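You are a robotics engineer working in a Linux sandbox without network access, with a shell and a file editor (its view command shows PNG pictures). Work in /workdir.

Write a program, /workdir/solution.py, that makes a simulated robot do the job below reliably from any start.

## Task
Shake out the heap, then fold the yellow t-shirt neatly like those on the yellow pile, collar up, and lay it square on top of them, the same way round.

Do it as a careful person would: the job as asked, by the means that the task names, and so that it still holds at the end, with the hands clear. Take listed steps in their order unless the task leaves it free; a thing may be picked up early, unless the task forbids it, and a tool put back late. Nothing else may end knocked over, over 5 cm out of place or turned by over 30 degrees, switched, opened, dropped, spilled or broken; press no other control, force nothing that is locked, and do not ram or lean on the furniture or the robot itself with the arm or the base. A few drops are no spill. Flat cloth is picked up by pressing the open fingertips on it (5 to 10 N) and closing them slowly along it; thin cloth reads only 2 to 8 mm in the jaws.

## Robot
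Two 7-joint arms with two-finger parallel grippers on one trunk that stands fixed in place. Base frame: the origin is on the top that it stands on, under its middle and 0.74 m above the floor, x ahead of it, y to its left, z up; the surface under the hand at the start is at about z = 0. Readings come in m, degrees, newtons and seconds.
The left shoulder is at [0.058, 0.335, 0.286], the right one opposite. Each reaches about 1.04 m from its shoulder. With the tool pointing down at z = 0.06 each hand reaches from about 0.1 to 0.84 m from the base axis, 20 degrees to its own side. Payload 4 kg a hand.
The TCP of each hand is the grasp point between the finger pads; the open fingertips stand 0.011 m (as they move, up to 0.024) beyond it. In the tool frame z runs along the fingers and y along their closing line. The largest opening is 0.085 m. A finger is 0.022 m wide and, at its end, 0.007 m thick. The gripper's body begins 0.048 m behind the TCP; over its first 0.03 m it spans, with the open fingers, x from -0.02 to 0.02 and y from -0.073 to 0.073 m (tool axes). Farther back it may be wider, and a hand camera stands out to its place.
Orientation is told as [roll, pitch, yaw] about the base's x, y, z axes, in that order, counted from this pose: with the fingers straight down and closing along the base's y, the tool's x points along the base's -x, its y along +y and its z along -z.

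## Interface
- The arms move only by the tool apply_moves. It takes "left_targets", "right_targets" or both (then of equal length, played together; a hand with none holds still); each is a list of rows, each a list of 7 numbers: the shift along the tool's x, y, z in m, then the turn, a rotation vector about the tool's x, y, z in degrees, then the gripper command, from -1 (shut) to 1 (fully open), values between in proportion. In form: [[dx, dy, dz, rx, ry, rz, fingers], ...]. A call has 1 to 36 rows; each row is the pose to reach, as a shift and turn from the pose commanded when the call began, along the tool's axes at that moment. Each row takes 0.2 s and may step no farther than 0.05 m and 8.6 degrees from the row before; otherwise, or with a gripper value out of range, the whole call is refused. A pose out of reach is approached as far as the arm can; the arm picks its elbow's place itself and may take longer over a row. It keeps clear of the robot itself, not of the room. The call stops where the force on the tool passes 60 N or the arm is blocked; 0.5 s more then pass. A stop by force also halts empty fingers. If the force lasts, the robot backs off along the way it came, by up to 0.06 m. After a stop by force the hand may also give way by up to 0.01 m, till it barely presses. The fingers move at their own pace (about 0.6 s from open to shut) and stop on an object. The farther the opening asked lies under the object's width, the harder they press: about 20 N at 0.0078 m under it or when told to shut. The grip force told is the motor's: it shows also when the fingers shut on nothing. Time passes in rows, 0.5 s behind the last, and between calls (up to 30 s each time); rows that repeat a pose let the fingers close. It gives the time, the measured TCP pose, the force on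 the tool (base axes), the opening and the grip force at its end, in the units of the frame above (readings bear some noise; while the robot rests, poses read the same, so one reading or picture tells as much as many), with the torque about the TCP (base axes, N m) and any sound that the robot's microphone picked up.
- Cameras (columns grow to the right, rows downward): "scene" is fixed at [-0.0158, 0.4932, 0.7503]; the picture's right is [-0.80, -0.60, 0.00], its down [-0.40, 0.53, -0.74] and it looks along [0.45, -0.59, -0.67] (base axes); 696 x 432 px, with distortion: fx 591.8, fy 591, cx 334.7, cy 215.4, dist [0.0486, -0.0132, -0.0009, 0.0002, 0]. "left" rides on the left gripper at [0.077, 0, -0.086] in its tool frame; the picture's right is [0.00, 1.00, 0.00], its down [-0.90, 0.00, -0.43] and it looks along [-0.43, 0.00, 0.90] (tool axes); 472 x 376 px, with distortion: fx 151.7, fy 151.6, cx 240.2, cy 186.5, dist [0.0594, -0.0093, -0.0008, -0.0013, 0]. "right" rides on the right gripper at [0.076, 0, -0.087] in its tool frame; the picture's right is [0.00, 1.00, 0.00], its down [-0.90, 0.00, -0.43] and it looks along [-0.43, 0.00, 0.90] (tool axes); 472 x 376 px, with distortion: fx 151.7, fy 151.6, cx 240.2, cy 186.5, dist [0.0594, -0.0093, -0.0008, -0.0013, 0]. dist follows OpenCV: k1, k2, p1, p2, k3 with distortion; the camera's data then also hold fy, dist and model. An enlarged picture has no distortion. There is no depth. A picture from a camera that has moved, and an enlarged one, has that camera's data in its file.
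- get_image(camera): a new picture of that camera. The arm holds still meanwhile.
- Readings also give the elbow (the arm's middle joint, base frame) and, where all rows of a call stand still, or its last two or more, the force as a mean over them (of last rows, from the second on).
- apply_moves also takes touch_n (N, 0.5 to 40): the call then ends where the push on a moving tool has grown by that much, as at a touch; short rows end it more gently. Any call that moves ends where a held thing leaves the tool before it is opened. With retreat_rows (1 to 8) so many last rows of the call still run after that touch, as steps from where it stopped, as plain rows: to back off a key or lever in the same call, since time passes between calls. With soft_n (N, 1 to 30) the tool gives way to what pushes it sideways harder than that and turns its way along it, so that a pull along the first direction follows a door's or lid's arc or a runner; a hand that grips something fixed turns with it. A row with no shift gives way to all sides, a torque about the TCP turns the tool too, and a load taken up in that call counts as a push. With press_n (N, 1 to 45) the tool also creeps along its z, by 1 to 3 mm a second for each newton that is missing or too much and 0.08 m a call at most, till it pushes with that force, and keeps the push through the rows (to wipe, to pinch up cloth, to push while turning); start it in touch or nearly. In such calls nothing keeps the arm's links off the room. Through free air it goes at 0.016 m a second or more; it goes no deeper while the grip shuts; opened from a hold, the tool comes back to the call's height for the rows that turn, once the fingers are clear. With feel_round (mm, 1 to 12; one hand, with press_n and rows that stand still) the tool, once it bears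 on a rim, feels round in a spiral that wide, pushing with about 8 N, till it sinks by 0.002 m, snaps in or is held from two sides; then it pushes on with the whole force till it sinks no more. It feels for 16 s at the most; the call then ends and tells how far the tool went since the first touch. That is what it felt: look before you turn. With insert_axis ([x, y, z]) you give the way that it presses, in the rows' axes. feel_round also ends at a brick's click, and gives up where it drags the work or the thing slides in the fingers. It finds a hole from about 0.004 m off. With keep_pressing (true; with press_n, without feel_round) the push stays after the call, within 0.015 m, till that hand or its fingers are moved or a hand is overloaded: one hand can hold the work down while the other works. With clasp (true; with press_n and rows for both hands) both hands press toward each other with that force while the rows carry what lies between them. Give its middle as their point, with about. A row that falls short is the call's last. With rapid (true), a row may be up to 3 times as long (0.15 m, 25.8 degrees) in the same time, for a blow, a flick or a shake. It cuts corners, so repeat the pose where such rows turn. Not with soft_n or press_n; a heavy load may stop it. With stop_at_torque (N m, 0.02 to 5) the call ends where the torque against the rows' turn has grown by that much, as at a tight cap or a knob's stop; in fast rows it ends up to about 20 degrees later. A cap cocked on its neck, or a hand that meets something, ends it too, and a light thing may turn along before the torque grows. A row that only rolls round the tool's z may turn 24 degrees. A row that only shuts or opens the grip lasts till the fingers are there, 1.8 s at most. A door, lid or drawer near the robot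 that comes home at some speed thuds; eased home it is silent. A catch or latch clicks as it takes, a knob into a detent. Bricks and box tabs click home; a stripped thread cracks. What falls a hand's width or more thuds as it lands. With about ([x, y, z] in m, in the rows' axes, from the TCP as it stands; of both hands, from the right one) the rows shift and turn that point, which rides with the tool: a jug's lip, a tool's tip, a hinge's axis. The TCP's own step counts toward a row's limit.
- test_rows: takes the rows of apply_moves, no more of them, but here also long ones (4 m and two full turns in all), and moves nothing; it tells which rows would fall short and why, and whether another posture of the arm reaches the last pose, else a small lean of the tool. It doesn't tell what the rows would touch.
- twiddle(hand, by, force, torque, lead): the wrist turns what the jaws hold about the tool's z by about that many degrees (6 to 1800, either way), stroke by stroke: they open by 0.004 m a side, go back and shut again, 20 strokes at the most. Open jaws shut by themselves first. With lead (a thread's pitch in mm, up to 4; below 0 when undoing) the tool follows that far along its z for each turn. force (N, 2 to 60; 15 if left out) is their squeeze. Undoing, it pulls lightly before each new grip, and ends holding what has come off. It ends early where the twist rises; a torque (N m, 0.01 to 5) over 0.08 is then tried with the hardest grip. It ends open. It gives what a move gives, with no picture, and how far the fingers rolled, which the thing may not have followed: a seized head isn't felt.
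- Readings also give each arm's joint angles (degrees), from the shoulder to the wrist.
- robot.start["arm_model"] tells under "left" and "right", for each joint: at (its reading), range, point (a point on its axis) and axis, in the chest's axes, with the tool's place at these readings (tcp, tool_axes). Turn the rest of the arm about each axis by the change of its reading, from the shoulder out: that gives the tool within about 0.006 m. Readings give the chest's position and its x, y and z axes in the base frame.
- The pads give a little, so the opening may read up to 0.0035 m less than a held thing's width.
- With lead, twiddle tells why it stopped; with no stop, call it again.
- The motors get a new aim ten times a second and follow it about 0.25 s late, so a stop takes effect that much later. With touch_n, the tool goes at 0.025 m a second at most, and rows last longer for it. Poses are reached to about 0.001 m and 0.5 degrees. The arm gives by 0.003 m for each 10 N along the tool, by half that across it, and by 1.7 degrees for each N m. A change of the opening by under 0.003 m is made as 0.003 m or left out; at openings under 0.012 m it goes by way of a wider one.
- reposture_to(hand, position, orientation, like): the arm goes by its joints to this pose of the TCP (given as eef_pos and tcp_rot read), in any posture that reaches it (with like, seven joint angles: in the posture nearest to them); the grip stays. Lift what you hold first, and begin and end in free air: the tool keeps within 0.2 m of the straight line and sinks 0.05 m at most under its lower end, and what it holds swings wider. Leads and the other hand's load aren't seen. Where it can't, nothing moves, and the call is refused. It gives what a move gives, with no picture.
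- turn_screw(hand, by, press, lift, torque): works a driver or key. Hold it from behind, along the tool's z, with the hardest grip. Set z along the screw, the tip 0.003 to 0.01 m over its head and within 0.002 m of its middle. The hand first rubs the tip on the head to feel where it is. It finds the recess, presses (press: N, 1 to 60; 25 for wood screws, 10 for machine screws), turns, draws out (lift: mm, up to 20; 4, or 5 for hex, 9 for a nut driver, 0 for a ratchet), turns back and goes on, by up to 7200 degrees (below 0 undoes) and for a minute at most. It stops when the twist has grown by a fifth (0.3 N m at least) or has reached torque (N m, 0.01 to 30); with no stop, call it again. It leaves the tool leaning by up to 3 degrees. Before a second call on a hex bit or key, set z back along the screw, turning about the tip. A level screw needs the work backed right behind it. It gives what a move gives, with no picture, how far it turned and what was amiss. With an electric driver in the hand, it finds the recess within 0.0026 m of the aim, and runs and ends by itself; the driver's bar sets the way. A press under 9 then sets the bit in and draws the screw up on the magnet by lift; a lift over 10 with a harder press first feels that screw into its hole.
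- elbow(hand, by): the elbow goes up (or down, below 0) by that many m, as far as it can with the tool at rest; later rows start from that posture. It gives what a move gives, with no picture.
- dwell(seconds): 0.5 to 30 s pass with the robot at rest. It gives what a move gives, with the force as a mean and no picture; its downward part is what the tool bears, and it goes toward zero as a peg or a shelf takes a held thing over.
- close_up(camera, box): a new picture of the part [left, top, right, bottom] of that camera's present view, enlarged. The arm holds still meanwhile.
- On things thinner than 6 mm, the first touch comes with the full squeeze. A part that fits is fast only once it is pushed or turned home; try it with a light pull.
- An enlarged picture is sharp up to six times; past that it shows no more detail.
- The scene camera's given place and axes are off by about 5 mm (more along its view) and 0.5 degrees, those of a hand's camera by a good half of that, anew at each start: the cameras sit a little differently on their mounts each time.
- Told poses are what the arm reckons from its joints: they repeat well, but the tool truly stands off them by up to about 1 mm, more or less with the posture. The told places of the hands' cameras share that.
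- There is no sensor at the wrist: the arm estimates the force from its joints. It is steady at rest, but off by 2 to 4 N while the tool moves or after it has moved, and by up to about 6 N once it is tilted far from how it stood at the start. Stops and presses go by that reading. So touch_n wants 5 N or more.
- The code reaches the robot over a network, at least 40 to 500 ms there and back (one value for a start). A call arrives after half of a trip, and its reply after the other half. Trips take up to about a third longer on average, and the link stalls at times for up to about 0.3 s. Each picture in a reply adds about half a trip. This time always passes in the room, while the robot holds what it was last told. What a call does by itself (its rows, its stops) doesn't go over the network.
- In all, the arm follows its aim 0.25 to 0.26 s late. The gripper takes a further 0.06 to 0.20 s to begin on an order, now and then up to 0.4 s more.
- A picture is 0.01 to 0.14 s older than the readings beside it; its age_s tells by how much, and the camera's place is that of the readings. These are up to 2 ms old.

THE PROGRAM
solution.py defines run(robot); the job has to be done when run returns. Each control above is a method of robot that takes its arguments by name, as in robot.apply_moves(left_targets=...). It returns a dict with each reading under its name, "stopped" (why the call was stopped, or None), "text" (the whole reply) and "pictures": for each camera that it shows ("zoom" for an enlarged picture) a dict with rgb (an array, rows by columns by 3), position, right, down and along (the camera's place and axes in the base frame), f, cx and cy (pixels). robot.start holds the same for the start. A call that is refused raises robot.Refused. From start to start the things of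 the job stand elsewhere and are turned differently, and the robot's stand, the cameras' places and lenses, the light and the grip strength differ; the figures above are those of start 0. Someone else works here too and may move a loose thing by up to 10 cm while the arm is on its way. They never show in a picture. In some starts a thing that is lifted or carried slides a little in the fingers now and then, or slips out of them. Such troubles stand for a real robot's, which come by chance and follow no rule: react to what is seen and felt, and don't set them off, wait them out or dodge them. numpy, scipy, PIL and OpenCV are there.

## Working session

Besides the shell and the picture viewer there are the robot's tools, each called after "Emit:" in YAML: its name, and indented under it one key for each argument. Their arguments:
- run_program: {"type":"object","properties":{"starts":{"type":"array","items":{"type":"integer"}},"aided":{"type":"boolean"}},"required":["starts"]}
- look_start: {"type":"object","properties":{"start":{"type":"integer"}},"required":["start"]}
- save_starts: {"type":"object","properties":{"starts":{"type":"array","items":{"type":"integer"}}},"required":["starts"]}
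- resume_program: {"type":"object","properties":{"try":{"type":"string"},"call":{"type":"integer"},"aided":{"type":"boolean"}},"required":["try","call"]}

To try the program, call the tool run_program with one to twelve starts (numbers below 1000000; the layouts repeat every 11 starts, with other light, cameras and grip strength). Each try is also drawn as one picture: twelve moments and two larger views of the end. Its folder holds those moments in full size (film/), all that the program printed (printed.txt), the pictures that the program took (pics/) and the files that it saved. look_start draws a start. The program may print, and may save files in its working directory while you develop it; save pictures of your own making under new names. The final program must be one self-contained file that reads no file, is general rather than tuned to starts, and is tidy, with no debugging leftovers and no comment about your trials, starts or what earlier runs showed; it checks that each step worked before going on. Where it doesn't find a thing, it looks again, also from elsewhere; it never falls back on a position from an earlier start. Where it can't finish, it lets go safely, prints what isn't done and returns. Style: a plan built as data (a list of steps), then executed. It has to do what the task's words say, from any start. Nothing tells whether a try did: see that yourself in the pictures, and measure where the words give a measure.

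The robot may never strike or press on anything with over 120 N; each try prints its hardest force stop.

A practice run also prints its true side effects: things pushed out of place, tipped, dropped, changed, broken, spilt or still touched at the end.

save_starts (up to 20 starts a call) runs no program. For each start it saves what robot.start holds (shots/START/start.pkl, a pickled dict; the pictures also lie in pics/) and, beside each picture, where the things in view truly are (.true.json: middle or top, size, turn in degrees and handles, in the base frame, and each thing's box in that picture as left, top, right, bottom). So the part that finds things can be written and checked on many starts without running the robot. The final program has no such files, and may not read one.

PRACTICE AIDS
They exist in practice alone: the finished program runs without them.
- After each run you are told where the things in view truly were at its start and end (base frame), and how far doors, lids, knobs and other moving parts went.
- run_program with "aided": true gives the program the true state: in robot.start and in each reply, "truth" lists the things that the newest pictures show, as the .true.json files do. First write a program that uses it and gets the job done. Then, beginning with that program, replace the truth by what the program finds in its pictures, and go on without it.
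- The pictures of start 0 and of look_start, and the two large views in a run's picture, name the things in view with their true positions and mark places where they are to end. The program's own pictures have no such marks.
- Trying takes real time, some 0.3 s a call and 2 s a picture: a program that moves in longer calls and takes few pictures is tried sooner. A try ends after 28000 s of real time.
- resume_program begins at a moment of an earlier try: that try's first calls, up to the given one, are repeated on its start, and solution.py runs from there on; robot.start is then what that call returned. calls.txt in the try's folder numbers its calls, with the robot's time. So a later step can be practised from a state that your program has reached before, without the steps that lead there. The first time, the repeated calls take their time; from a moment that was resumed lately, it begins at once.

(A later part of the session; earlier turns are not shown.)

```bash
cd /workdir; cat src/a_base.py src/b_arms.py
```

```text
"""Shake out a heaped t-shirt, fold it and lay it on the pile, collar up.

Lengths are in metres and angles in degrees, in the base frame. A hand's pose is
(x, y, z, yaw, lean x, lean y): where its closed fingertips are, how it is turned about the
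vertical, and how far its fingers point away from straight down, toward x and y.
"""
import contextlib
import itertools
from collections import Counter, namedtuple
from functools import partial

import cv2
import numpy as np
from scipy import ndimage
from scipy.interpolate import interp1d
from scipy.linalg import block_diag
from scipy.optimize import least_squares
from scipy.spatial.transform import Rotation
from scipy.stats import theilslopes

HANDS = ("left", "right")
SIDES = np.array([1.0, -1.0])


class Trouble(Exception):
    """A step did not work."""


class Unseen(Trouble):
    """A thing is not where it was looked for."""


class Awkward(Trouble):
    """Cloth lies where the hands cannot take it."""


# ---------------------------------------------------------------- plane geometry

def vec(*values):
    return np.array(values, float)


def length(v):
    return np.linalg.norm(v, axis=-1)


def unit(v):
    return v / np.maximum(length(v), 1e-9)[..., None]


def dot(a, b):
    return (a * b).sum(-1)


def across(v):
    """The vector turned a quarter turn to the left."""
    return np.stack([-v[..., 1], v[..., 0]], -1)


def bearing(v):
    return np.degrees(np.arctan2(v[..., 1], v[..., 0]))


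def toward(angle):
    return np.stack([np.cos(np.radians(angle)), np.sin(np.radians(angle))], -1)


def wrapped(angle, about=0.0):
    return about + (angle - about + 180) % 360 - 180


def raised(xy, z):
    return np.concatenate([xy, np.broadcast_to(z, xy.shape[:-1])[..., None]], -1)


def excess(value):
    return np.maximum(value, 0.0)


# ---------------------------------------------------------------- the arms

SHOULDERS = vec((0.058, 0.335, 0.286), (0.058, -0.335, 0.286))
UPPER_ARM, FOREARM = 0.421, 0.314
FINGERTIP = 0.024                    # closed fingertips beyond the TCP
WRIST = 0.31 + FINGERTIP             # wrist centre behind the fingertips
WIDE_OPEN = 0.085
JOINT_ENDS = vec(165, 120, 60, 141, 150, 113, 165)   # beyond these an arm is about to wind up
# Balls that enclose a hand: x, y, z in tool axes from the fingertips, and radius.
HAND_BALLS = vec((0, 0.022, -0.014, 0.013), (0, -0.022, -0.014, 0.013),
                 (0, 0.034, -0.05, 0.018), (0, -0.034, -0.05, 0.018),
                 (0, 0.044, -0.09, 0.024), (0, -0.044, -0.09, 0.024),
                 (0.072, 0, -0.125, 0.03), (0.055, 0, -0.21, 0.04), (0, 0, -0.135, 0.044),
                 (0, 0, -0.195, 0.047), (0, 0, -0.265, 0.047), (0, 0, -WRIST, 0.052))
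FOREARM_BALLS, UPPER_ARM_BALLS = (0.25, 0.5, 0.75, 1), (0.2, 0.4, 0.6, 0.8)
RADII = np.r_[HAND_BALLS[:, 3], 0.045, 0.045, 0.045, 0.055, 0.05, 0.05, 0.05, 0.05]
SHY_RADII = RADII + 0.022 * (np.arange(len(RADII)) >= len(HAND_BALLS))   # toward the other arm
LOWER_ARM = slice(0, 16)
UP = vec(0, 0, 1)
# The robot's fixed parts as capsules (end, end, radius): two columns and the post.
TRUNK = [(vec(0.06, 0.33, 0), vec(0.06, 0.33, 0.29), 0.052),
         (vec(0.06, -0.33, 0), vec(0.06, -0.33, 0.29), 0.052),
         (vec(0, 0, 0), vec(0, 0, 0.03), 0.052),
         (vec(0.02, 0, 0.06), vec(-0.1, 0, 0.06), 0.04),
         (vec(0.01, 0, 0.07), vec(-0.19, 0, 0.92), 0.028)]

# How far a pose may stray from its aim at unit cost: in place, upward, in yaw, in lean across
# the closing line and in lean along it.
LOOSE = (0.15, 0.15, 120, 40, 40)
VIEWING = (0.03, 0.03, 120, 8, 8)
CARRYING = (0.001, 0.01, 30, 30, 30)
LAYING = (0.001, 0.005, 15, 15, 15)
PINCHING = (0.001, 0.001, 8, 7, 1.5)
PLUCKING = (0.001, 0.001, 70, 20, 1.5)
FIXED = (1e-4, 1e-4, 0.05, 0.05, 0.05)

Aim = namedtuple("Aim", "pose slack")


def aim(xy, z, yaw, slack, lean=(0, 0)):
    return Aim(vec(*xy, z, yaw, *lean), slack)


def tool_axes(pose):
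    """The tool's x, y and z axes as the rows of a matrix."""
    lean = np.radians(pose[..., 4:6])
    tilt = length(lean)[..., None]
    sine, versine = np.sinc(tilt / np.pi), np.sinc(tilt / (2 * np.pi)) ** 2 / 2
    level = toward(pose[..., 3])
    axes = []
    for axis in (-level, across(level)):
        share = dot(lean, axis)[..., None]
        axes.append(np.concatenate([axis - versine * share * lean, sine * share], -1))
    return np.stack(axes + [np.concatenate([lean * sine, -np.cos(tilt)], -1)], -2)


def natural_yaw(hand, xy):
    """The yaw at which the last joint is in the middle of its range."""
    return bearing(xy - SHOULDERS[hand, :2]) + 180


def crossing(left, right):
    """How far the line between the hands is turned from that which keeps each arm on its side."""
    middle = (left + right) / 2
    natural = unit(middle - SHOULDERS[1, :2]) - unit(middle - SHOULDERS[0, :2])
    return wrapped(bearing(left - right) - bearing(natural))


def posture(poses, elbows):
    """Both arms, with the elbows toward given ways: enclosing balls, reach, and the wrist's
    bend, its margin against flipping over and its twist."""
    axes = tool_axes(poses)
    hand = poses[..., None, :3] + HAND_BALLS[:, :3] @ axes
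    wrist = hand[..., -1, :]
    reach, out = length(wrist - SHOULDERS), unit(wrist - SHOULDERS)
    span = np.clip(reach, 0.15, UPPER_ARM + FOREARM - 0.005)[..., None]
    along = (span ** 2 + UPPER_ARM ** 2 - FOREARM ** 2) / (2 * span)
    aside = unit(elbows - out * dot(out, elbows)[..., None])
    elbow = SHOULDERS + out * along + aside * np.sqrt(excess(UPPER_ARM ** 2 - along ** 2))
    links = [wrist + (elbow - wrist) * part for part in FOREARM_BALLS]
    links += [elbow + (SHOULDERS - elbow) * part for part in UPPER_ARM_BALLS]
    forearm = unit(wrist - elbow)
    bend = np.degrees(np.arccos(np.clip(dot(forearm, axes[..., 2, :]), -1, 1)))
    hinge, plain = np.cross(forearm, axes[..., 2, :]), np.cross(aside, out)
    margin = np.degrees(np.arctan2(dot(hinge, plain), dot(forearm, axes[..., 2, :]))
                        + 0.6 * abs(dot(plain, axes[..., 2, :])))
    hinge = hinge * dot(hinge, plain)[..., None] + 0.05 * plain
    twist = np.degrees(np.arctan2(dot(hinge, axes[..., 0, :]), -dot(hinge, axes[..., 1, :])))
    twist = wrapped(twist, poses[..., 3] - bearing(out) - 180)
    return np.concatenate([hand, np.stack(links, -2)], -2), reach, bend, margin, twist


def trunk_distance(points):
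    gaps = []
    for start, end, radius in TRUNK:
        part = np.clip(dot(points - start, end - start) / dot(end - start, end - start), 0, 1)
        gaps.append(length(points - start - part[..., None] * (end - start)) - radius)
    return np.min(gaps, 0)


def crowding(balls, room, gap=0.018):
    """How much too near the arms are to the robot's fixed parts, the table and the room."""
    lower, radii = balls[..., LOWER_ARM, :], RADII[LOWER_ARM]
    terms = [excess(gap - trunk_distance(lower) + radii) / 0.005,
             excess(0.008 - lower[..., 2:, 2] + radii[2:]) / 0.004]
    return np.concatenate(terms + (room.crowding(lower, radii) if room else []), -1)


def strain(poses, room, elbows=UP, caution=0):
    """How far pairs of poses go beyond the arms' limits and clearances; about 1 is harmless."""
    balls, reach, bend, margin, twist = posture(poses, elbows)
    left, right = balls[..., 0, :, :], balls[..., 1, :, :]
    squares = (dot(left, left)[..., None] + dot(right, right)[..., None, :]
               - 2 * left @ right.swapaxes(-1, -2))
    apart = np.sqrt(excess(squares)) - SHY_RADII[:, None] - SHY_RADII
    off_axis = length(balls[..., len(HAND_BALLS) - 1, :2] - SHOULDERS[:, :2])
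    gap = 0.018 + 0.01 * caution
    terms = [excess(reach - 0.695 + 0.01 * caution) / 0.005, excess(0.285 - reach) / 0.006,
             excess(bend - 106 + 4 * caution) / 2.5, excess(27 - margin) / 5,
             excess(abs(twist) - 135 + 15 * caution) / 8, twist / 250,
             excess(abs(crossing(poses[..., 0, :2], poses[..., 1, :2])) - 105) / 6,
             excess(gap - apart.min(-1)) / 0.004, excess(gap - apart.min(-2)) / 0.004,
             excess(length(poses[..., 4:]) - 80) / 2, excess(0.15 + 0.04 * caution - off_axis) / 0.03,
             crowding(balls, room, gap)]
    return np.concatenate([term.reshape(poses.shape[:-2] + (-1,)) for term in terms], -1)


def descend(misfit, smooth, shift):
    """Lowers the squares of the misfits of a path's shifts, and their roughness, by damped steps."""
    def cost(trial):
        return (misfit(trial) ** 2).sum() + trial.ravel() @ smooth @ trial.ravel()

    best, damping = cost(shift), 0.3
    for _ in range(40):
        now = misfit(shift)
        slope = (misfit(shift + 1e-3 * np.eye(12)[:, None]) - now).transpose(1, 0, 2) / 1e-3
        matrix = smooth + block_diag(*(slope @ slope.transpose(0, 2, 1)))
        gradient = (slope @ now[..., None]).ravel() + smooth @ shift.ravel()
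        while damping < 1e4:
            change = np.linalg.solve(matrix + damping * np.eye(len(matrix)), -gradient)
            trial = shift + change.reshape(shift.shape) / max(1, abs(change).max() / 1.2)
            gain = best - cost(trial)
            if gain > 0:
                shift, best, damping = trial, best - gain, damping / 3
                break
            damping = damping * 5 + 0.05
        if gain < 0.002 * best + 0.01:
            break
    return shift, best


def fit_path(aims, straining, stiffness=1.0):
    """Poses as near to the aims (a list of pairs) as the strain allows, and what they cost."""
    wanted = np.array([[one.pose for one in pair] for pair in aims])
    place, rise, turn, sideways, along = np.array([[one.slack for one in pair] for pair in aims]).T.swapaxes(1, 2)
    scale = vec(0.04, 0.04, 0.04, 18, 14, 14)
    level_aim = toward(wanted[..., 3])

    def poses_at(shift):
        return wanted + shift.reshape(shift.shape[:-1] + (2, 6)) * scale

    def misfit(shift):
        poses = poses_at(shift)
        off, level = poses - wanted, toward(poses[..., 3])
        return np.concatenate([
            off[..., 0] / place, off[..., 1] / place, off[..., 2] / np.where(off[..., 2] < 0, place, rise),
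            off[..., 3] / turn,
            (dot(poses[..., 4:], level) - dot(wanted[..., 4:], level_aim)) / sideways,
            (dot(poses[..., 4:], across(level)) - dot(wanted[..., 4:], across(level_aim))) / along,
            straining(poses)], -1)

    steps = np.kron(np.diff(np.eye(len(aims)), axis=0), np.eye(12)) * stiffness
    upright = -wanted * (np.arange(6) > 3) * (along[..., None] > 5) / scale
    fits = []
    for start in (0 * upright, upright):
        fits.append(descend(misfit, steps.T @ steps, start.reshape(-1, 12)))
        if fits[-1][1] < 25:
            break
    shift, cost = min(fits, key=lambda fit: fit[1])
    return poses_at(shift), cost


def finer(path, parts):
    ticks = np.arange(len(path))
    return interp1d(ticks, path, axis=0)(np.linspace(0, ticks[-1], parts * ticks[-1] + 1))


class Joints:
    """Foresees where the elbows go: the arms follow the hands with the least joint motion."""

    def __init__(self, start):
        self.at, self.points, self.axes, self.tcp, self.tool = (
            np.array([start["arm_model"][name][key] for name in HANDS])
            for key in ("at", "point", "axis", "tcp", "tool_axes"))
        self.chest = vec(*start["chest position"])

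    def forward(self, angles):
        """The joints' points and axes, the TCP and the tool's axes, of both arms."""
        turns = (self.axes * (angles - self.at)[..., None]).reshape(-1, 3)
        turns = Rotation.from_rotvec(-turns, degrees=True).as_matrix().reshape(2, 7, 3, 3)
        turn, shift, points, axes = np.eye(3), self.chest, [], []
        for k in range(7):
            points.append(self.points[:, k, None] @ turn + shift)
            axes.append(self.axes[:, k, None] @ turn)
            turn = turns[:, k] @ turn
            shift = points[-1] - self.points[:, k, None] @ turn
        return np.hstack(points), np.hstack(axes), self.tcp[:, None] @ turn + shift, self.tool @ turn

    def along(self, angles, path):
        """The ways from shoulder to elbow and the joint angles at each pose of a path."""
        elbows, track = [], []
        for before, pose in zip(np.concatenate([path[:1], path]), path):
            for part in (0.25, 0.5, 0.75, 1):
                points, axes, tcp, tool = self.forward(angles)
                goal = before + (pose - before) * part
                wanted = tool_axes(goal)
                error = np.c_[goal[:, :3] - FINGERTIP * wanted[:, 2] - tcp[:, 0],
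                              np.cross(tool, wanted).sum(1) / 2]
                slopes = np.concatenate([np.cross(axes, tcp - points), axes], -1)
                push = np.linalg.solve(slopes.swapaxes(1, 2) @ slopes + 2e-4 * np.eye(6), error[..., None])
                angles = angles + np.degrees(slopes @ push)[..., 0]
                angles[:, 3] = np.maximum(angles[:, 3], 20)
            elbows.append(self.forward(angles)[0][:, 3] - SHOULDERS)
            track.append(angles)
        return np.array(elbows), np.array(track)


class Arms:
    """Moves the two hands along paths that keep clear of the robot and the room."""

    def __init__(self, robot):
        self.robot = robot
        self.reading = robot.start
        self.joints = Joints(robot.start)
        self.room = None
        self.opening = vec(*(self.width(hand) for hand in (0, 1)))

    def width(self, hand):
        return self.reading[HANDS[hand] + "_gripper_width"]

    def force(self, hand):
        return vec(*self.reading[HANDS[hand] + "_wrist_force"])

    def angles(self):
        return np.array([self.reading[name + "_joint angles"] for name in HANDS], float)

    def poses(self):
        poses = np.zeros((2, 6))
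        for hand, name in enumerate(HANDS):
            turn = Rotation.from_euler("xyz", self.reading[name + "_tcp_rot"], degrees=True)
            axes = (turn.as_matrix() * vec(-1, 1, -1)).T
            pose = poses[hand]
            pose[:3] = vec(*self.reading[name + "_eef_pos"]) + FINGERTIP * axes[2]
            pose[4:] = unit(axes[2, :2]) * np.degrees(np.arccos(np.clip(-axes[2, 2], -1, 1)))
            yaw = bearing(tool_axes(pose)[:2] @ axes[0] * vec(1, -1))
            twist = self.angles()[hand, 6] * (2 * hand - 1)
            pose[3] = wrapped(yaw, natural_yaw(hand, (pose[:3] - WRIST * axes[2])[:2]) + twist)
        return poses

    def play(self, poses, openings=None, hands=(0, 1), **options):
        """Runs through pairs of poses, one row each. Tells whether they were in reach."""
        poses = np.array(poses)
        openings = np.broadcast_to(self.opening if openings is None else openings, (len(poses), 2))
        while len(poses):
            now = self.poses()
            turned = abs(poses[:, :, 3:] - now[:, 3:]).sum(-1).max(-1)
            count = max(1, min(36, np.argmax(np.append(turned, 999) > 170)))
            rows = {}
            for hand in hands:
                start, axes = tool_axes(now[hand]), tool_axes(poses[:count, hand])
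                shift = poses[:count, hand, :3] - now[hand, :3] - FINGERTIP * (axes[:, 2] - start[2])
                turn = Rotation.from_matrix(start @ axes.transpose(0, 2, 1)).as_rotvec(degrees=True)
                fingers = np.clip(2 * openings[:count, hand] / WIDE_OPEN - 1, -1, 1)
                rows[HANDS[hand] + "_targets"] = np.c_[shift @ start.T, turn, fingers].tolist()
            self.reading = self.robot.apply_moves(**rows, **options)
            self.opening = openings[count - 1].copy()
            if "out of reach" in self.reading["text"] or "arm near" in str(self.reading["stopped"]):
                return False
            if self.reading["stopped"]:
                raise Trouble(str(self.reading["stopped"]))
            poses, openings = poses[count:], openings[count:]
        return True

    def follow(self, path, speed=1.0, opening=None, rest=0):
        """Goes through the poses of a path in even rows. Tells whether the hands arrived."""
        now = self.poses()
        now[:, 3] = wrapped(now[:, 3], path[0, :, 3])
        path = np.concatenate([[now], path[1:]])
        steps = np.diff(path, axis=0)
        rows = np.maximum(length(steps[..., :3]) / (0.044 * speed), length(steps[..., 3:]) / 7.2)
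        clock = np.r_[0, np.cumsum(rows.max(-1) + 1e-6)]
        ticks = np.linspace(0, clock[-1], int(np.ceil(clock[-1])) + 1)[1:]
        self.play(interp1d(clock, path, axis=0)(np.r_[ticks, [clock[-1]] * rest]), opening)
        off = self.poses() - path[-1]
        return length(off[:, :3]).max() < 0.01 and length(off[:, 4:]).max() < 6

    def plan(self, route, caution):
        """A path along a route of {hand: aim}; a hand without an aim only keeps out of the way.

        Also gives the stage that each pose leads to; None for both if there is no clear way.
        """
        last = [Aim(pose, FIXED) for pose in self.poses()]
        aims, stages = [last], [0]
        for number, stage in enumerate(route):
            goal = [stage.get(hand, Aim(last[hand].pose, LOOSE)) for hand in (0, 1)]
            steps = np.array([b.pose - a.pose for a, b in zip(last, goal)])
            count = int(max(length(steps[:, :3]).max() / 0.07, length(steps[:, 3:]).max() / 25)
                        * (1 + caution / 2)) + 1
            for k in range(1, count):
                aims.append([Aim(a.pose + step * k / count, np.maximum(a.slack, b.slack))
                             for a, b, step in zip(last, goal, steps)])
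            aims.append(goal)
            stages += [number] * count
            last = goal
        path, _ = fit_path(aims, partial(strain, room=self.room, caution=caution))
        strains = strain(finer(path, 3), self.room).max(-1)
        return (path, stages) if strains.max() < max(4, strains[0] + 1) else (None, None)

    def clear_run(self, path):
        """How many steps of a path the arms can take before a sinking elbow strains them."""
        elbows, angles = self.joints.along(self.angles(), path)
        strains = np.maximum(strain(path, self.room, elbows).max(-1),
                             2.5 + (abs(angles) - JOINT_ENDS).max((1, 2)) / 3)
        harmless = strains < np.maximum(strain(path, self.room).max(-1) + 1, 2.5)
        return np.argmin(np.append(harmless[1:], False))

    def safe_part(self, step):
        """The pose up to which a step can be taken before an elbow swings against something."""
        path = finer(step, 6)
        balls = posture(path, self.joints.along(self.angles(), path)[0])[0]
        nearness = crowding(balls, self.room).max((1, 2))
        count = np.argmin(np.append(nearness[1:] < max(3.5, nearness[0]), False))
        return path[count] if count else None

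    def walk(self, path, **options):
        """Follows a path, raising the elbows where needed. Tells whether the hands arrived."""
        while len(path) > 1:
            steps = self.clear_run(path)
            if steps < min(2, len(path) - 1) and self.raise_elbows():
                steps = self.clear_run(path)
            if not steps:
                pose, steps = self.safe_part(path[:2]), 1
                if pose is None:
                    return False
                if not np.allclose(pose, path[1]):
                    path = np.insert(path, 1, pose, axis=0)
            if not self.follow(path[:steps + 1], **options):
                return False
            path = path[steps:]
        return True

    def go(self, route, **options):
        """Follows a route; plans anew, with wider margins, where an arm falls short."""
        for caution in range(3):
            path, stages = self.plan(route, caution)
            if path is None:
                continue
            if self.walk(path, **options):
                return
            reached = length(path[..., :3] - self.poses()[:, :3]).sum(-1).argmin()
            route = route[stages[min(reached + 1, len(path) - 1)]:]
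            self.raise_elbows()
        raise Trouble("the arms found no way")

    def raise_elbows(self):
        """Tells whether an elbow was low enough to be raised."""
        highest = posture(self.poses(), UP)[0][:, LOWER_ARM.stop - 1, 2]
        gains = highest - [self.reading[name + "_elbow"][2] for name in HANDS]
        for hand in np.flatnonzero(gains > 0.006):
            self.reading = self.robot.elbow(hand=HANDS[hand], by=float(gains[hand]))
        return gains.max() > 0.006

    def untwist(self):
        """Brings arms whose joints have wound up back to their plain posture, high in free air."""
        for hand, name in enumerate(HANDS):
            angles, pose = self.angles()[hand], self.poses()[hand]
            if abs(angles[[2, 4]]).max() > 55 or angles[5] < 0:
                wrist = pose[:3] - WRIST * tool_axes(pose)[2]
                heading = natural_yaw(hand, wrist[:2]) - 180
                sense, twist = 2 * hand - 1, wrapped(pose[3] - heading - 180)
                like = vec(heading * sense, 0, 0, angles[3], 0, 90, twist * sense)
                with contextlib.suppress(self.robot.Refused):
                    self.reading = self.robot.reposture_to(
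                        hand=name, position=self.reading[name + "_eef_pos"],
                        orientation=self.reading[name + "_tcp_rot"], like=like.tolist())
```

```bash
cd /workdir; cat src/c_see.py src/d_room.py src/e_cloth.py
```

```text
# ---------------------------------------------------------------- pictures

def disc(radius):
    return cv2.getStructuringElement(cv2.MORPH_ELLIPSE, (2 * radius + 1,) * 2)


def morph(mask, operation, radius):
    return cv2.morphologyEx(mask.astype(np.uint8), operation, disc(radius)).astype(bool)


def blur(image, sigma):
    return cv2.GaussianBlur(image.astype(np.float32), (0, 0), sigma)


def pieces(mask, least):
    """The connected parts of a mask that have so many cells, the largest first."""
    labels, _ = ndimage.label(mask)
    sizes = np.bincount(labels.ravel())[1:]
    return [labels == k + 1 for k in np.argsort(-sizes) if sizes[k] >= least]


def project(picture, points):
    """Columns and rows of points in a hand's picture, and which of them it shows."""
    offset = points - picture["position"]
    depth = offset @ picture["along"]
    x, y = (np.clip(offset @ picture[axis] / np.maximum(depth, 1e-3), -2, 2)
            for axis in ("right", "down"))
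    past_fingers = (y < 0.12) | (abs(x) > 0.42 + 1.6 * y) | (abs(x) < 0.3) & (y < 0.55)
    shown = (depth > 0.01) & past_fingers
    if "dist" in picture:
        k1, k2, p1, p2, _ = picture["dist"]
        r2 = np.minimum(x * x + y * y, 4.5)
        gain = 1 + k1 * r2 + k2 * r2 * r2
        x, y = (x * gain + 2 * p1 * x * y + p2 * (r2 + 2 * x * x),
                y * gain + 2 * p2 * x * y + p1 * (r2 + 2 * y * y))
    column = picture["f"] * x + picture["cx"]
    row = picture.get("fy", picture["f"]) * y + picture["cy"]
    height, width = picture["rgb"].shape[:2]
    shown &= (column > 1) & (column < width - 2) & (row > 1) & (row < height - 2)
    return column.astype(np.float32), row.astype(np.float32), shown


def brightness(picture):
    return np.log(picture["rgb"].astype(np.float32) + 25).mean(-1)


def is_yellow(rgb):
    hue, saturation, value = cv2.split(cv2.cvtColor(rgb, cv2.COLOR_RGB2HSV))
    return (hue >= 15) & (hue <= 32) & (saturation > 120) & (value > 35)


class Place(namedtuple("Place", "centre angle")):
    """A frame on the table. For a shirt, its first axis points from the hem to the collar."""

    def at(self, ahead, left=0.0):
        axis = toward(self.angle)
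        return (self.centre + axis * np.asarray(ahead)[..., None]
                + across(axis) * np.asarray(left)[..., None])

    def local(self, xy):
        axis = toward(self.angle)
        return np.stack([dot(xy - self.centre, axis), dot(xy - self.centre, across(axis))], -1)


class Grid:
    """Square cells on the table, about the centre of a place."""

    def __init__(self, place, half, cell):
        self.place, self.half, self.cell = place, half, cell
        self.ticks = np.arange(-half, half + cell / 2, cell)
        self.xy = place.at(*np.meshgrid(self.ticks, self.ticks, indexing="ij"))

    def index(self, xy):
        return (self.place.local(xy) + self.half) / self.cell

    def sample(self, field, xy):
        index = np.moveaxis(self.index(xy), -1, 0)
        return ndimage.map_coordinates(field, index, output=float, order=1, mode="nearest")

    def view(self, picture, z=0.0, image=None):
        """A picture as it falls on the cells at a height, and which cells it shows."""
        column, row, shown = project(picture, raised(self.xy, z))
        image = picture["rgb"] if image is None else image
        return cv2.remap(image, column, row, cv2.INTER_LINEAR), shown

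    def clearance(self, mask):
        """The distance of each cell from the mask, below zero inside it."""
        if not mask.any():
            return np.full(mask.shape, 2 * self.half)
        return self.cell * (ndimage.distance_transform_edt(~mask)
                            - ndimage.distance_transform_edt(mask))


def camera_axes(picture):
    return vec(picture["right"], picture["down"], picture["along"])


def corrected(picture, error):
    """A picture with its camera shifted and turned (in radians) along its own axes."""
    axes = camera_axes(picture)
    right, down, along = Rotation.from_rotvec(error[3:]).as_matrix().T @ axes
    return dict(picture, position=picture["position"] + error[:3] @ axes, right=right, down=down, along=along)


def shared_corners(grid, pair):
    """The two rays, each in its camera's axes, to corners that two pictures show near the table."""
    images, both = [], True
    for picture in pair:
        light = brightness(picture)
        image, shown = grid.view(picture, 0.005, (light - blur(light, 8)) * 150 + 128)
        images.append(np.clip(image, 0, 255).astype(np.uint8))
        both &= shown & (length(grid.xy - picture["position"][:2]) < 0.5)
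    starts = cv2.goodFeaturesToTrack(images[0], 60, 0.08, 8, blockSize=7,
                                     mask=morph(both, cv2.MORPH_ERODE, 7).astype(np.uint8))
    if starts is None:
        return []
    ends = cv2.calcOpticalFlowPyrLK(*images, starts, None, winSize=(15, 15), maxLevel=1)[0]
    rays = []
    for cells in np.hstack([starts, ends]):
        patches = [cv2.getRectSubPix(image, (15, 15), tuple(cell)) for image, cell in zip(images, cells)]
        if length(cells[0] - cells[1]) < 12 and cv2.matchTemplate(*patches, cv2.TM_CCOEFF_NORMED) > 0.85:
            points = raised(grid.place.at(*(cells[:, ::-1] * grid.cell - grid.half).T), 0.005)
            rays.append([camera_axes(picture) @ unit(point - picture["position"])
                         for picture, point in zip(pair, points)])
    return rays


def mounting_errors(pictures):
    """How the hands' cameras sit off their told places, from pictures taken by the two in turn.

    These are the errors with which rays to the same corner come nearest to meeting.
    """
    grid, usual = Grid(Place(vec(0.2, 0), 0.0), 0.8, 0.003), np.repeat((0.003, 0.005), 3)
    found = [(pair, rays) for pair in itertools.combinations(range(len(pictures)), 2)
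             for rays in shared_corners(grid, [pictures[k] for k in pair])]
    if len(found) < 30:
        return np.zeros((2, 6))
    pairs, rays = map(np.array, zip(*found))
    axes = np.array([camera_axes(picture) for picture in pictures])[pairs]
    eyes = np.array([picture["position"] for picture in pictures])[pairs]

    def misses(errors, outlier):
        shift, turn = np.split((errors.reshape(2, 6) * usual)[pairs % 2], 2, -1)
        way, moved = np.einsum("...i,...ij->...j", [rays + np.cross(turn, rays), shift], axes)
        gaps = dot(unit(np.cross(way[:, 0], way[:, 1])), np.diff(eyes + moved, axis=1)[:, 0])
        return np.r_[gaps / 0.001 / np.hypot(1, gaps / outlier), errors]

    errors = np.zeros(12)
    for outlier in (0.004, 0.001):
        errors = least_squares(misses, errors, args=(outlier,)).x
    return errors.reshape(2, 6) * usual


# ---------------------------------------------------------------- the room

MAP = Grid(Place(vec(0.2, 0), 0.0), 0.8, 0.005)
CLUTTER_TOP = 0.045


def yellow_things(pictures):
    """Masks of the yellow things on the map, as most pictures see them."""
    views = [MAP.view(picture, 0.025) for picture in pictures]
    votes = sum(is_yellow(rgb) & shown for rgb, shown in views)
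    count = sum(shown.astype(int) for _, shown in views)
    return pieces(morph(votes > 0.4 * np.maximum(count, 1), cv2.MORPH_OPEN, 2), 300)


def plain_surfaces(pictures):
    """Masks of the bare table and of each wall, from pairs of pictures taken at once.

    Both are free of edges, but only on the table does the faint shading of a pair agree.
    """
    edges, shades, seen = [], [], []
    for picture in pictures:
        light = blur(np.log(picture["rgb"] + 25.0), 1.1)
        edge = np.sqrt((cv2.Sobel(light, -1, 1, 0) ** 2 + cv2.Sobel(light, -1, 0, 1) ** 2).mean(-1))
        layers, shown = MAP.view(picture, 0.0, np.dstack([edge / 8, light.mean(-1)]))
        edges.append(layers[..., 0])
        shades.append(layers[..., 1])
        seen.append(shown & (length(MAP.xy - picture["position"][:2]) < 0.75))
    usual_edge = np.ma.median(np.ma.array(edges, mask=~np.array(seen)), axis=0).filled(1)
    plain = morph(usual_edge < 0.014, cv2.MORPH_OPEN, 3)
    inner = morph(plain, cv2.MORPH_ERODE, 3)
    shading = []
    for edge, shade, shown in zip(edges, shades, seen):
        weight = inner & shown & (edge < 0.03)
        fine, coarse = (blur(shade * weight, s) / (blur(weight, s) + 1e-6) for s in (1.5, 5))
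        shading.append(np.clip(fine - coarse, -0.01, 0.01) * weight)
    first, second = np.array(shading[0::2]), np.array(shading[1::2])
    shared = (first != 0) & (second != 0)
    table, walls = np.zeros_like(plain), []
    for piece in pieces(plain, 100):
        a, b = first[shared & piece], second[shared & piece]
        if a @ b > 0.45 * np.sqrt((a @ a) * (b @ b)):
            table |= piece
        elif piece.sum() > 3000 and len(a) > 1000:
            walls.append(piece)
    return table, walls


def wall_distance(wall):
    """How far each cell of the map lies in front of the straight foot of a wall."""
    normals = toward(np.arange(0, 360, 1.0))
    feet = np.quantile(MAP.xy[wall][::7] @ normals.T, 0.01, axis=0)
    return feet.max() - 0.037 - MAP.xy @ normals[feet.argmax()]


def surface_points(pictures):
    """Points in space on which several pictures, taken near one another, agree."""
    main = pictures[0]
    details = [blur(light, 1.2) - blur(light, 3.2) for light in map(brightness, pictures)]
    energy = blur(details[0] ** 2, 3)
    height, width = energy.shape
    pixels = np.stack(np.meshgrid(np.arange(width), np.arange(height)), -1).astype(np.float32)
    lens = vec((main["f"], 0, main["cx"]), (0, main["fy"], main["cy"]), (0, 0, 1))
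    flat = cv2.undistortPoints(pixels.reshape(-1, 1, 2), lens, vec(*main["dist"]))
    rays = main["along"] + flat.reshape(height, width, 2) @ vec(main["right"], main["down"])
    usable = project(main, main["position"] + rays)[2] & (energy > 0.02 ** 2) & (rays[..., 2] < -0.2)
    rays /= np.maximum(-rays[..., 2:], 0.2)
    best, found = np.zeros((height, width)), np.zeros((height, width, 3))
    for z in np.arange(-0.03, 0.33, 0.012):
        points, match = main["position"] + rays * (main["position"][2] - z), usable
        for picture, detail in zip(pictures[1:], details[1:]):
            column, row, shown = project(picture, points)
            other = cv2.remap(detail, column, row, cv2.INTER_LINEAR)
            likeness = blur(details[0] * other, 3) / np.sqrt(energy * blur(other ** 2, 3) + 1e-9)
            match = np.minimum(match, likeness * shown)
        better = match > best
        best[better], found[better] = match[better], points[better]
    return found[best > 0.85]


class Room:
    """Where the table is bare, and where low things, tall things and walls stand."""

    def __init__(self, pictures, points, yellow):
        table, walls = plain_surfaces(pictures)
        cloth = morph(yellow, cv2.MORPH_DILATE, 7)
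        tops = np.zeros(table.shape)
        cells = np.clip(MAP.index(points[:, :2]).round().astype(int), 0, len(tops) - 1)
        np.maximum.at(tops, tuple(cells.T), points[:, 2])
        tops[cloth | (trunk_distance(raised(MAP.xy, 0.1)) < 0.04)] = 0
        tall = np.zeros_like(table)
        for piece in pieces(morph(tops > 0.08, cv2.MORPH_CLOSE, 2), 80):
            tall |= piece
        self.top = tops[tall].max(initial=0) + 0.02
        self.from_tall = MAP.clearance(tall)
        self.from_walls = np.min([wall_distance(wall) for wall in walls] + [np.ones(tops.shape)], 0)
        self.table = (morph(table | cloth, cv2.MORPH_CLOSE, 5) & (self.from_tall > 0.04)
                      & (self.from_walls > 0) & (trunk_distance(raised(MAP.xy, 0.03)) > 0.01))
        self.from_clutter = MAP.clearance(~self.table)
        self.from_pile = np.ones(tops.shape)

    def set_pile(self, pile):
        self.from_pile = (abs(pile.local(MAP.xy)) - PILE_SIZE / 2).max(-1)
        self.from_clutter = MAP.clearance(~self.table | (self.from_pile < 0.012))

    def crowding(self, centres, radii):
        """How much too near the balls of a lower arm are to low things, the pile, tall things and walls."""
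        xy, z = centres[..., :2], centres[..., 2]
        pile = np.maximum(MAP.sample(self.from_pile, xy) - 0.002, z - PILE_TOP)
        low = np.maximum(MAP.sample(self.from_clutter, xy) + 0.012, z - CLUTTER_TOP)
        tall = np.maximum(MAP.sample(self.from_tall, xy), z - self.top)
        swinging = 0.025 * (np.arange(len(radii)) >= len(HAND_BALLS))
        return [excess(radii - low) / 0.007, excess(radii - pile) / 0.002, excess(radii + 0.035 - tall) / 0.006,
                excess(radii + 0.03 + swinging - MAP.sample(self.from_walls, xy)) / 0.005]


# ---------------------------------------------------------------- the shirts

PILE_SIZE = vec(0.2, 0.18)           # a folded shirt: collar to fold, side to side
PILE_TOP = 0.04
NECKLINE = 0.025                     # least contrast of a front neckline
STITCHING = 0.045                    # of a hem's stitches
CREASE = 0.15                        # and of a crease
HALF_LENGTH, HALF_WIDTH = 0.195, 0.146
SLEEVE = vec(0.11, 0.17)             # the middle of a sleeve, from the middle of the shirt
SLEEVE_END = 0.232                   # and its far end
SHIRT_AREA, SLEEVE_AREA = 0.11, 0.006
FOLD_LINE = 0.085                    # the side folds, from the middle of the shirt
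STRIP_GRIP = 0.07                    # the two grips on the folded strip, from its middle


class Outline:
    """A yellow thing in a picture, seen from above."""

    def __init__(self, picture, grid, mask, shown):
        self.picture, self.grid, self.mask = picture, grid, mask
        self.points = grid.xy[mask]
        self.centre = self.points.mean(0)
        self.area = len(self.points) * grid.cell ** 2
        rim = morph(mask, cv2.MORPH_DILATE, 2)
        self.whole = shown[rim].all() and not (rim[[0, -1]].any() or rim[:, [0, -1]].any())
        self.edge = grid.xy[mask & ~ndimage.binary_erosion(mask)]

    def covers(self, xy):
        return self.grid.sample(self.mask.view(np.uint8), xy)

    def farthest(self, score):
        """The point of the edge that scores most."""
        return self.edge[np.argmax(score)]

    def inside(self, tip):
        """The spot at which to pinch a tip."""
        return self.points[length(self.points - tip) < 0.03].mean(0)

    def corners(self):
        """The sharp tips of the outline."""
        kernel = disc(15).astype(np.float32)
        share = cv2.filter2D(self.mask.astype(np.float32), -1, kernel / kernel.sum())
        share = self.grid.sample(share, self.edge)
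        found = []
        for k in np.argsort(share):
            if share[k] < 0.42 and all(length(self.edge[k] - tip) > 0.04 for tip in found):
                found.append(self.edge[k])
        return found

    def rectangle(self):
        """The place and size of the smallest rectangle around it."""
        centre, size, angle = cv2.minAreaRect(self.edge.astype(np.float32))
        return Place(vec(*centre), angle), vec(*size) + self.grid.cell

    def squareness(self):
        return self.area / self.rectangle()[1].prod()


def find_outline(picture, centre, z, half, other=None):
    """The outline of the yellow thing about a point, leaving out a folded other; None if there is none."""
    grid = Grid(Place(centre, 0.0), half, 0.002)
    rgb, shown = grid.view(picture, z)
    yellow = is_yellow(rgb) & shown
    if other:
        eye = picture["position"]
        for level in (0.0, PILE_TOP):
            xy = eye[:2] + (grid.xy - eye[:2]) * (eye[2] - level) / (eye[2] - z)
            yellow &= (abs(other.local(xy)) > PILE_SIZE / 2 + 0.008).any(-1)
    found = pieces(morph(yellow, cv2.MORPH_OPEN, 2), 1500)
    if not found:
        return None
    nearness = np.exp(-(length(grid.xy - centre) / 0.15) ** 2)
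    mask = max(found, key=lambda piece: nearness[piece].sum())
    return Outline(picture, grid, ndimage.binary_fill_holes(mask), shown)


def neckline_contrast(picture, collar, z):
    """How dark a line runs where a front neckline would, below a place at the collar's tips."""
    sweep, size = np.meshgrid(np.linspace(-65, 65, 41), np.linspace(0.04, 0.095, 45))
    light, best = blur(brightness(picture), 0.8), 0.0
    for ahead, left, wide in itertools.product((-0.01, 0, 0.01), np.linspace(-0.012, 0.012, 7),
                                               (0.72, 0.8, 0.9)):
        curve = toward(sweep) * size[..., None]
        xy = collar.at(ahead - curve[..., 0], left + wide * curve[..., 1])
        column, row, _ = project(picture, raised(xy, z))
        rings = cv2.remap(light, column, row, cv2.INTER_LINEAR)
        rings = ndimage.gaussian_filter1d(rings, 4, axis=0) - rings
        best = max(best, np.median(rings, 1)[5:-5].max())
    return best


def as_folded(outline, z, tolerance):
    """The place of a neatly folded shirt with its collar ahead, or None if the outline is no such thing."""
    place, size = outline.rectangle()
    ways = [Place(place.centre, wrapped(place.angle + 90 * k)) for k in range(4)]
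    contrast = [neckline_contrast(outline.picture, Place(way.at(size[k % 2] / 2), way.angle), z)
                for k, way in enumerate(ways)]
    best = np.argmax(contrast)
    neat = (outline.whole and contrast[best] > NECKLINE and outline.squareness() > 0.82
            and abs(np.roll(size, best) - PILE_SIZE).max() < tolerance)
    return ways[best] if neat else None


def heights(grid, pictures):
    """How high the cloth lies in each cell, from two pictures taken side by side."""
    details = [blur(light, 0.7) - blur(light, 3) for light in map(brightness, pictures)]
    levels, likeness = np.arange(0, 0.12, 0.002), []
    for z in levels:
        a, b = (grid.view(picture, z, detail)[0] for picture, detail in zip(pictures, details))
        likeness.append(blur(a * b, 3) / np.sqrt(blur(a * a, 3) * blur(b * b, 3) + 1e-12))
    return levels[ndimage.gaussian_filter(likeness, (0.7, 2, 2)).argmax(0)]


def crease_contrast(picture, shirt, z):
    """How dark the darkest crease runs across the chest of a folded shirt."""
    best = 0.0
    for angle in range(0, 180, 15):
        grid = Grid(Place(shirt.centre, angle), 0.11, 0.001)
        light = ndimage.gaussian_filter(grid.view(picture, z, brightness(picture))[0], (1.5, 8))
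        dark = np.minimum(np.roll(light, 7, 0), np.roll(light, -7, 0)) - light
        chest = (abs(shirt.local(grid.xy) + (0.025, 0)) < (0.04, 0.055)).all(-1)
        best = max(best, dark[chest].max())
    return best


def faults_on_pile(outline, second_picture, pile):
    """What is amiss with a shirt that was laid on the pile."""
    top, grid = as_folded(outline, PILE_TOP + 0.02, 0.03), Grid(pile, 0.11, 0.001)
    inset = (PILE_SIZE / 2 - abs(pile.local(grid.xy))).min(-1)
    thickness = heights(grid, (outline.picture, second_picture))[inset > 0.028] - PILE_TOP
    faults = {"askew": not top or abs(wrapped(top.angle - pile.angle)) > 8,
              "overhanging": (abs(pile.local(outline.edge)) - PILE_SIZE / 2).max() > 0.018,
              "too small": (thickness < 0.004).mean() > 0.05,
              "lumpy": np.quantile(thickness, 0.98) > 0.048,
              "creased": crease_contrast(outline.picture, pile, PILE_TOP + 0.025) > CREASE}
    return [name for name, found in faults.items() if found]


def patch(place, ahead, left):
    """Points that fill a rectangle, given by its ranges in a place's frame."""
    return place.at(*np.meshgrid(np.linspace(*ahead, 15), np.linspace(*left, 15)))


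def has_moved(pile, picture, outline):
    """Whether a picture shows yellow beside the pile's place that is no part of the shirt's outline."""
    stray = find_outline(picture, pile.centre, 0.02, 0.2, pile)
    return bool(stray) and outline.covers(stray.points).mean() < 0.3


def stitching(outline, hem, half):
    """How dark a line runs all along an edge, a finger's breadth inside it."""
    stations = np.linspace(0.02 - half, half - 0.02, 48)
    edge = np.polyval(np.polyfit(stations, extent(outline, hem, 0, stations)[:, 0], 3), stations)
    xy = hem.at(edge + np.linspace(0.002, 0.022, 21)[:, None], stations)
    column, row, _ = project(outline.picture, raised(xy, 0.004))
    light = cv2.remap(brightness(outline.picture), column, row, cv2.INTER_LINEAR)
    light = ndimage.gaussian_filter1d(light.reshape(21, 8, 6).mean(-1), 0.8, axis=0)
    dark = np.minimum(light[:-8], light[8:]) - light[4:-4]
    return np.sort(dark.max(0))[1] * (abs(edge).max() < 0.025)


def find_hem(outline):
    """The place of a shirt whose hem lies open in the outline, or None."""
    best, found = 0.16, None
    for a, b in itertools.permutations(outline.corners(), 2):
        half = length(a - b) / 2
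        if not 0.11 < half < 0.16:
            continue
        hem = Place((a + b) / 2, bearing(a - b) - 90)
        wrong = (2 * (1 - outline.covers(patch(hem, (0.015, 0.15), (0.012 - half, half - 0.012))).mean())
                 + outline.covers(patch(hem, (-0.045, -0.018), (-half, half))).mean()
                 + sum(outline.covers(patch(hem, (0, 0.12), (side * 0.165, side * 0.19))).mean()
                       for side in (1, -1)) / 2
                 + abs(half - HALF_WIDTH) * 3)
        if wrong < 1 and stitching(outline, hem, half) > STITCHING:
            wrong /= 6
        if wrong < best:
            best, found = wrong, Place(hem.at(HALF_LENGTH), hem.angle)
    return found


def extent(outline, place, axis, stations):
    """Where the cloth begins and ends along an axis of a place, at stations on the other axis."""
    points = place.local(outline.points)
    rows = [points[abs(points[:, 1 - axis] - station) < 0.004, axis] for station in stations]
    return np.array([(row.min(), row.max()) if len(row) else (0, 0) for row in rows])


def centred(outline, place, stations):
    """A shirt's place, set true by its sides at stations along it, and by its hem."""
    slope, offset = theilslopes(extent(outline, place, 1, stations).mean(1), stations)[:2]
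    place = Place(place.at(0, offset), place.angle + np.degrees(np.arctan(slope)))
    hem = np.median(extent(outline, place, 0, np.linspace(-0.04, 0.04, 7))[:, 0])
    return Place(place.at(hem + HALF_LENGTH), place.angle)


def through_collar(outline, place):
    """A shirt's place, turned toward the point about which its shoulders mirror one another."""
    stations, shifts = np.arange(-0.13, 0.131, 0.002), np.arange(-0.025, 0.026, 0.001)[:, None]
    tops, out = extent(outline, place, 0, stations)[:, 1], np.arange(0.02, 0.1, 0.004)
    uneven = np.interp(shifts + out, stations, tops) - np.interp(shifts - out, stations, tops)
    uneven -= np.outer(uneven @ out / (out @ out), out)
    foot = place.at(-0.12)
    angle = bearing(place.at(HALF_LENGTH, shifts[abs(uneven).sum(1).argmin(), 0]) - foot)
    return Place(foot + toward(angle) * 0.12, angle)


def steady_extent(outline, place, axis, stations):
    """The extent of the cloth, unswayed by small nicks in its edge."""
    return np.median([extent(outline, place, axis, stations + off) for off in (-0.006, 0, 0.006)], 0)


def open_shirt(outline, hem):
    """The place of a shirt whose whole body lies open beyond a hem, or None."""
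    place = centred(outline, hem, np.linspace(-0.17, -0.06, 9))
    body = outline.covers(patch(place, (-0.18, 0.135), (-0.125, 0.125))).mean()
    if body < 0.97 or abs(place.local(outline.points)[:, 0].max() - HALF_LENGTH) > 0.03:
        return None
    return through_collar(outline, place)


def face_of(outline, shirt):
    """0 for an open shirt that lies face down, 1 for one that lies face up."""
    points = shirt.local(outline.points)
    collar = Place(shirt.at(points[abs(points[:, 1]) < 0.07, 0].max()), shirt.angle)
    return int(neckline_contrast(outline.picture, collar, 0.004) > NECKLINE)


def lies_flat(outline, shirt):
    """Whether the body of an open shirt lies at its full length and breadth."""
    body = outline.covers(patch(shirt, (-0.18, 0.135), (-0.125, 0.125))).mean()
    return body > 0.985 and abs(shirt.local(outline.points)[:, 0].max() - HALF_LENGTH) < 0.02


def sleeves_out(outline, shirt):
    """The share of either sleeve that shows beside the body of an open shirt."""
    ahead, left = shirt.local(outline.points).T
    cells = ((left * SIDES[:, None] > HALF_WIDTH + 0.004) & (ahead > -0.01)).sum(1)
    return cells * outline.grid.cell ** 2 / SLEEVE_AREA


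def side_edges(outline, shirt, side, stations):
    """How far one side of an open shirt lies from its middle, at stations along it."""
    return np.maximum((steady_extent(outline, shirt, 1, stations) * side).max(1), HALF_WIDTH - 0.025)


def hem_corners(outline, place):
    """Where the side seams meet the hem, or the turned-in corners just above it."""
    hem = extent(outline, place, 0, SIDES * (HALF_WIDTH - 0.03))[:, 0]
    corners = []
    for start, side in zip(hem, SIDES):
        stations = start + np.arange(0, 0.04, 0.005)
        reach = (extent(outline, place, 1, stations + 0.02) * side).max(1)
        first = np.argmax(reach > reach.max() - 0.012)
        corners.append(place.at(stations[first], side * reach[first]))
    return vec(*corners)


def sleeve_tips(outline, shirt):
    """The outermost spots of an open shirt's sleeves."""
    ahead, left = shirt.local(outline.edge).T
    return vec(*(outline.inside(outline.farthest(side * left + 0.4 * ahead)) for side in SIDES))


def folded_to(outline, place, side):
    """Whether a shirt lies smooth and straight, with one side folded in."""
    stations = np.linspace(-0.175, 0.15, 27)
    edge = extent(outline, place, 1, stations)[:, int(side > 0)] * side
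    ends = np.median(extent(outline, place, 0, np.linspace(-0.06, 0.06, 7)), 0)
    return abs(edge - FOLD_LINE).max() < 0.02 and abs(ends - (-HALF_LENGTH, 0.18)).max() < 0.025


def next_tips(outline, left_at):
    """Two tips by which to lift a shirt that was last laid down by one or two of its tips."""
    farthest = outline.farthest
    if len(left_at) == 1:
        far = farthest(length(outline.edge - left_at[0]))
        return far, farthest(length(outline.edge - far))
    line = Place(left_at.mean(0), bearing(left_at[0] - left_at[1]))
    along, depth = line.local(outline.edge).T
    depth = depth * np.sign(line.local(outline.centre)[1])
    corners = [farthest(depth + side * 0.55 * along) for side in (1, -1)]
    depths = abs(line.local(vec(*corners))[:, 1])
    if length(corners[0] - corners[1]) > 0.17 and depths.min() > 0.24:
        return corners
    far = farthest(depth)
    return far, farthest(length(outline.edge - far) - 2 * excess(depth - 0.05))
```

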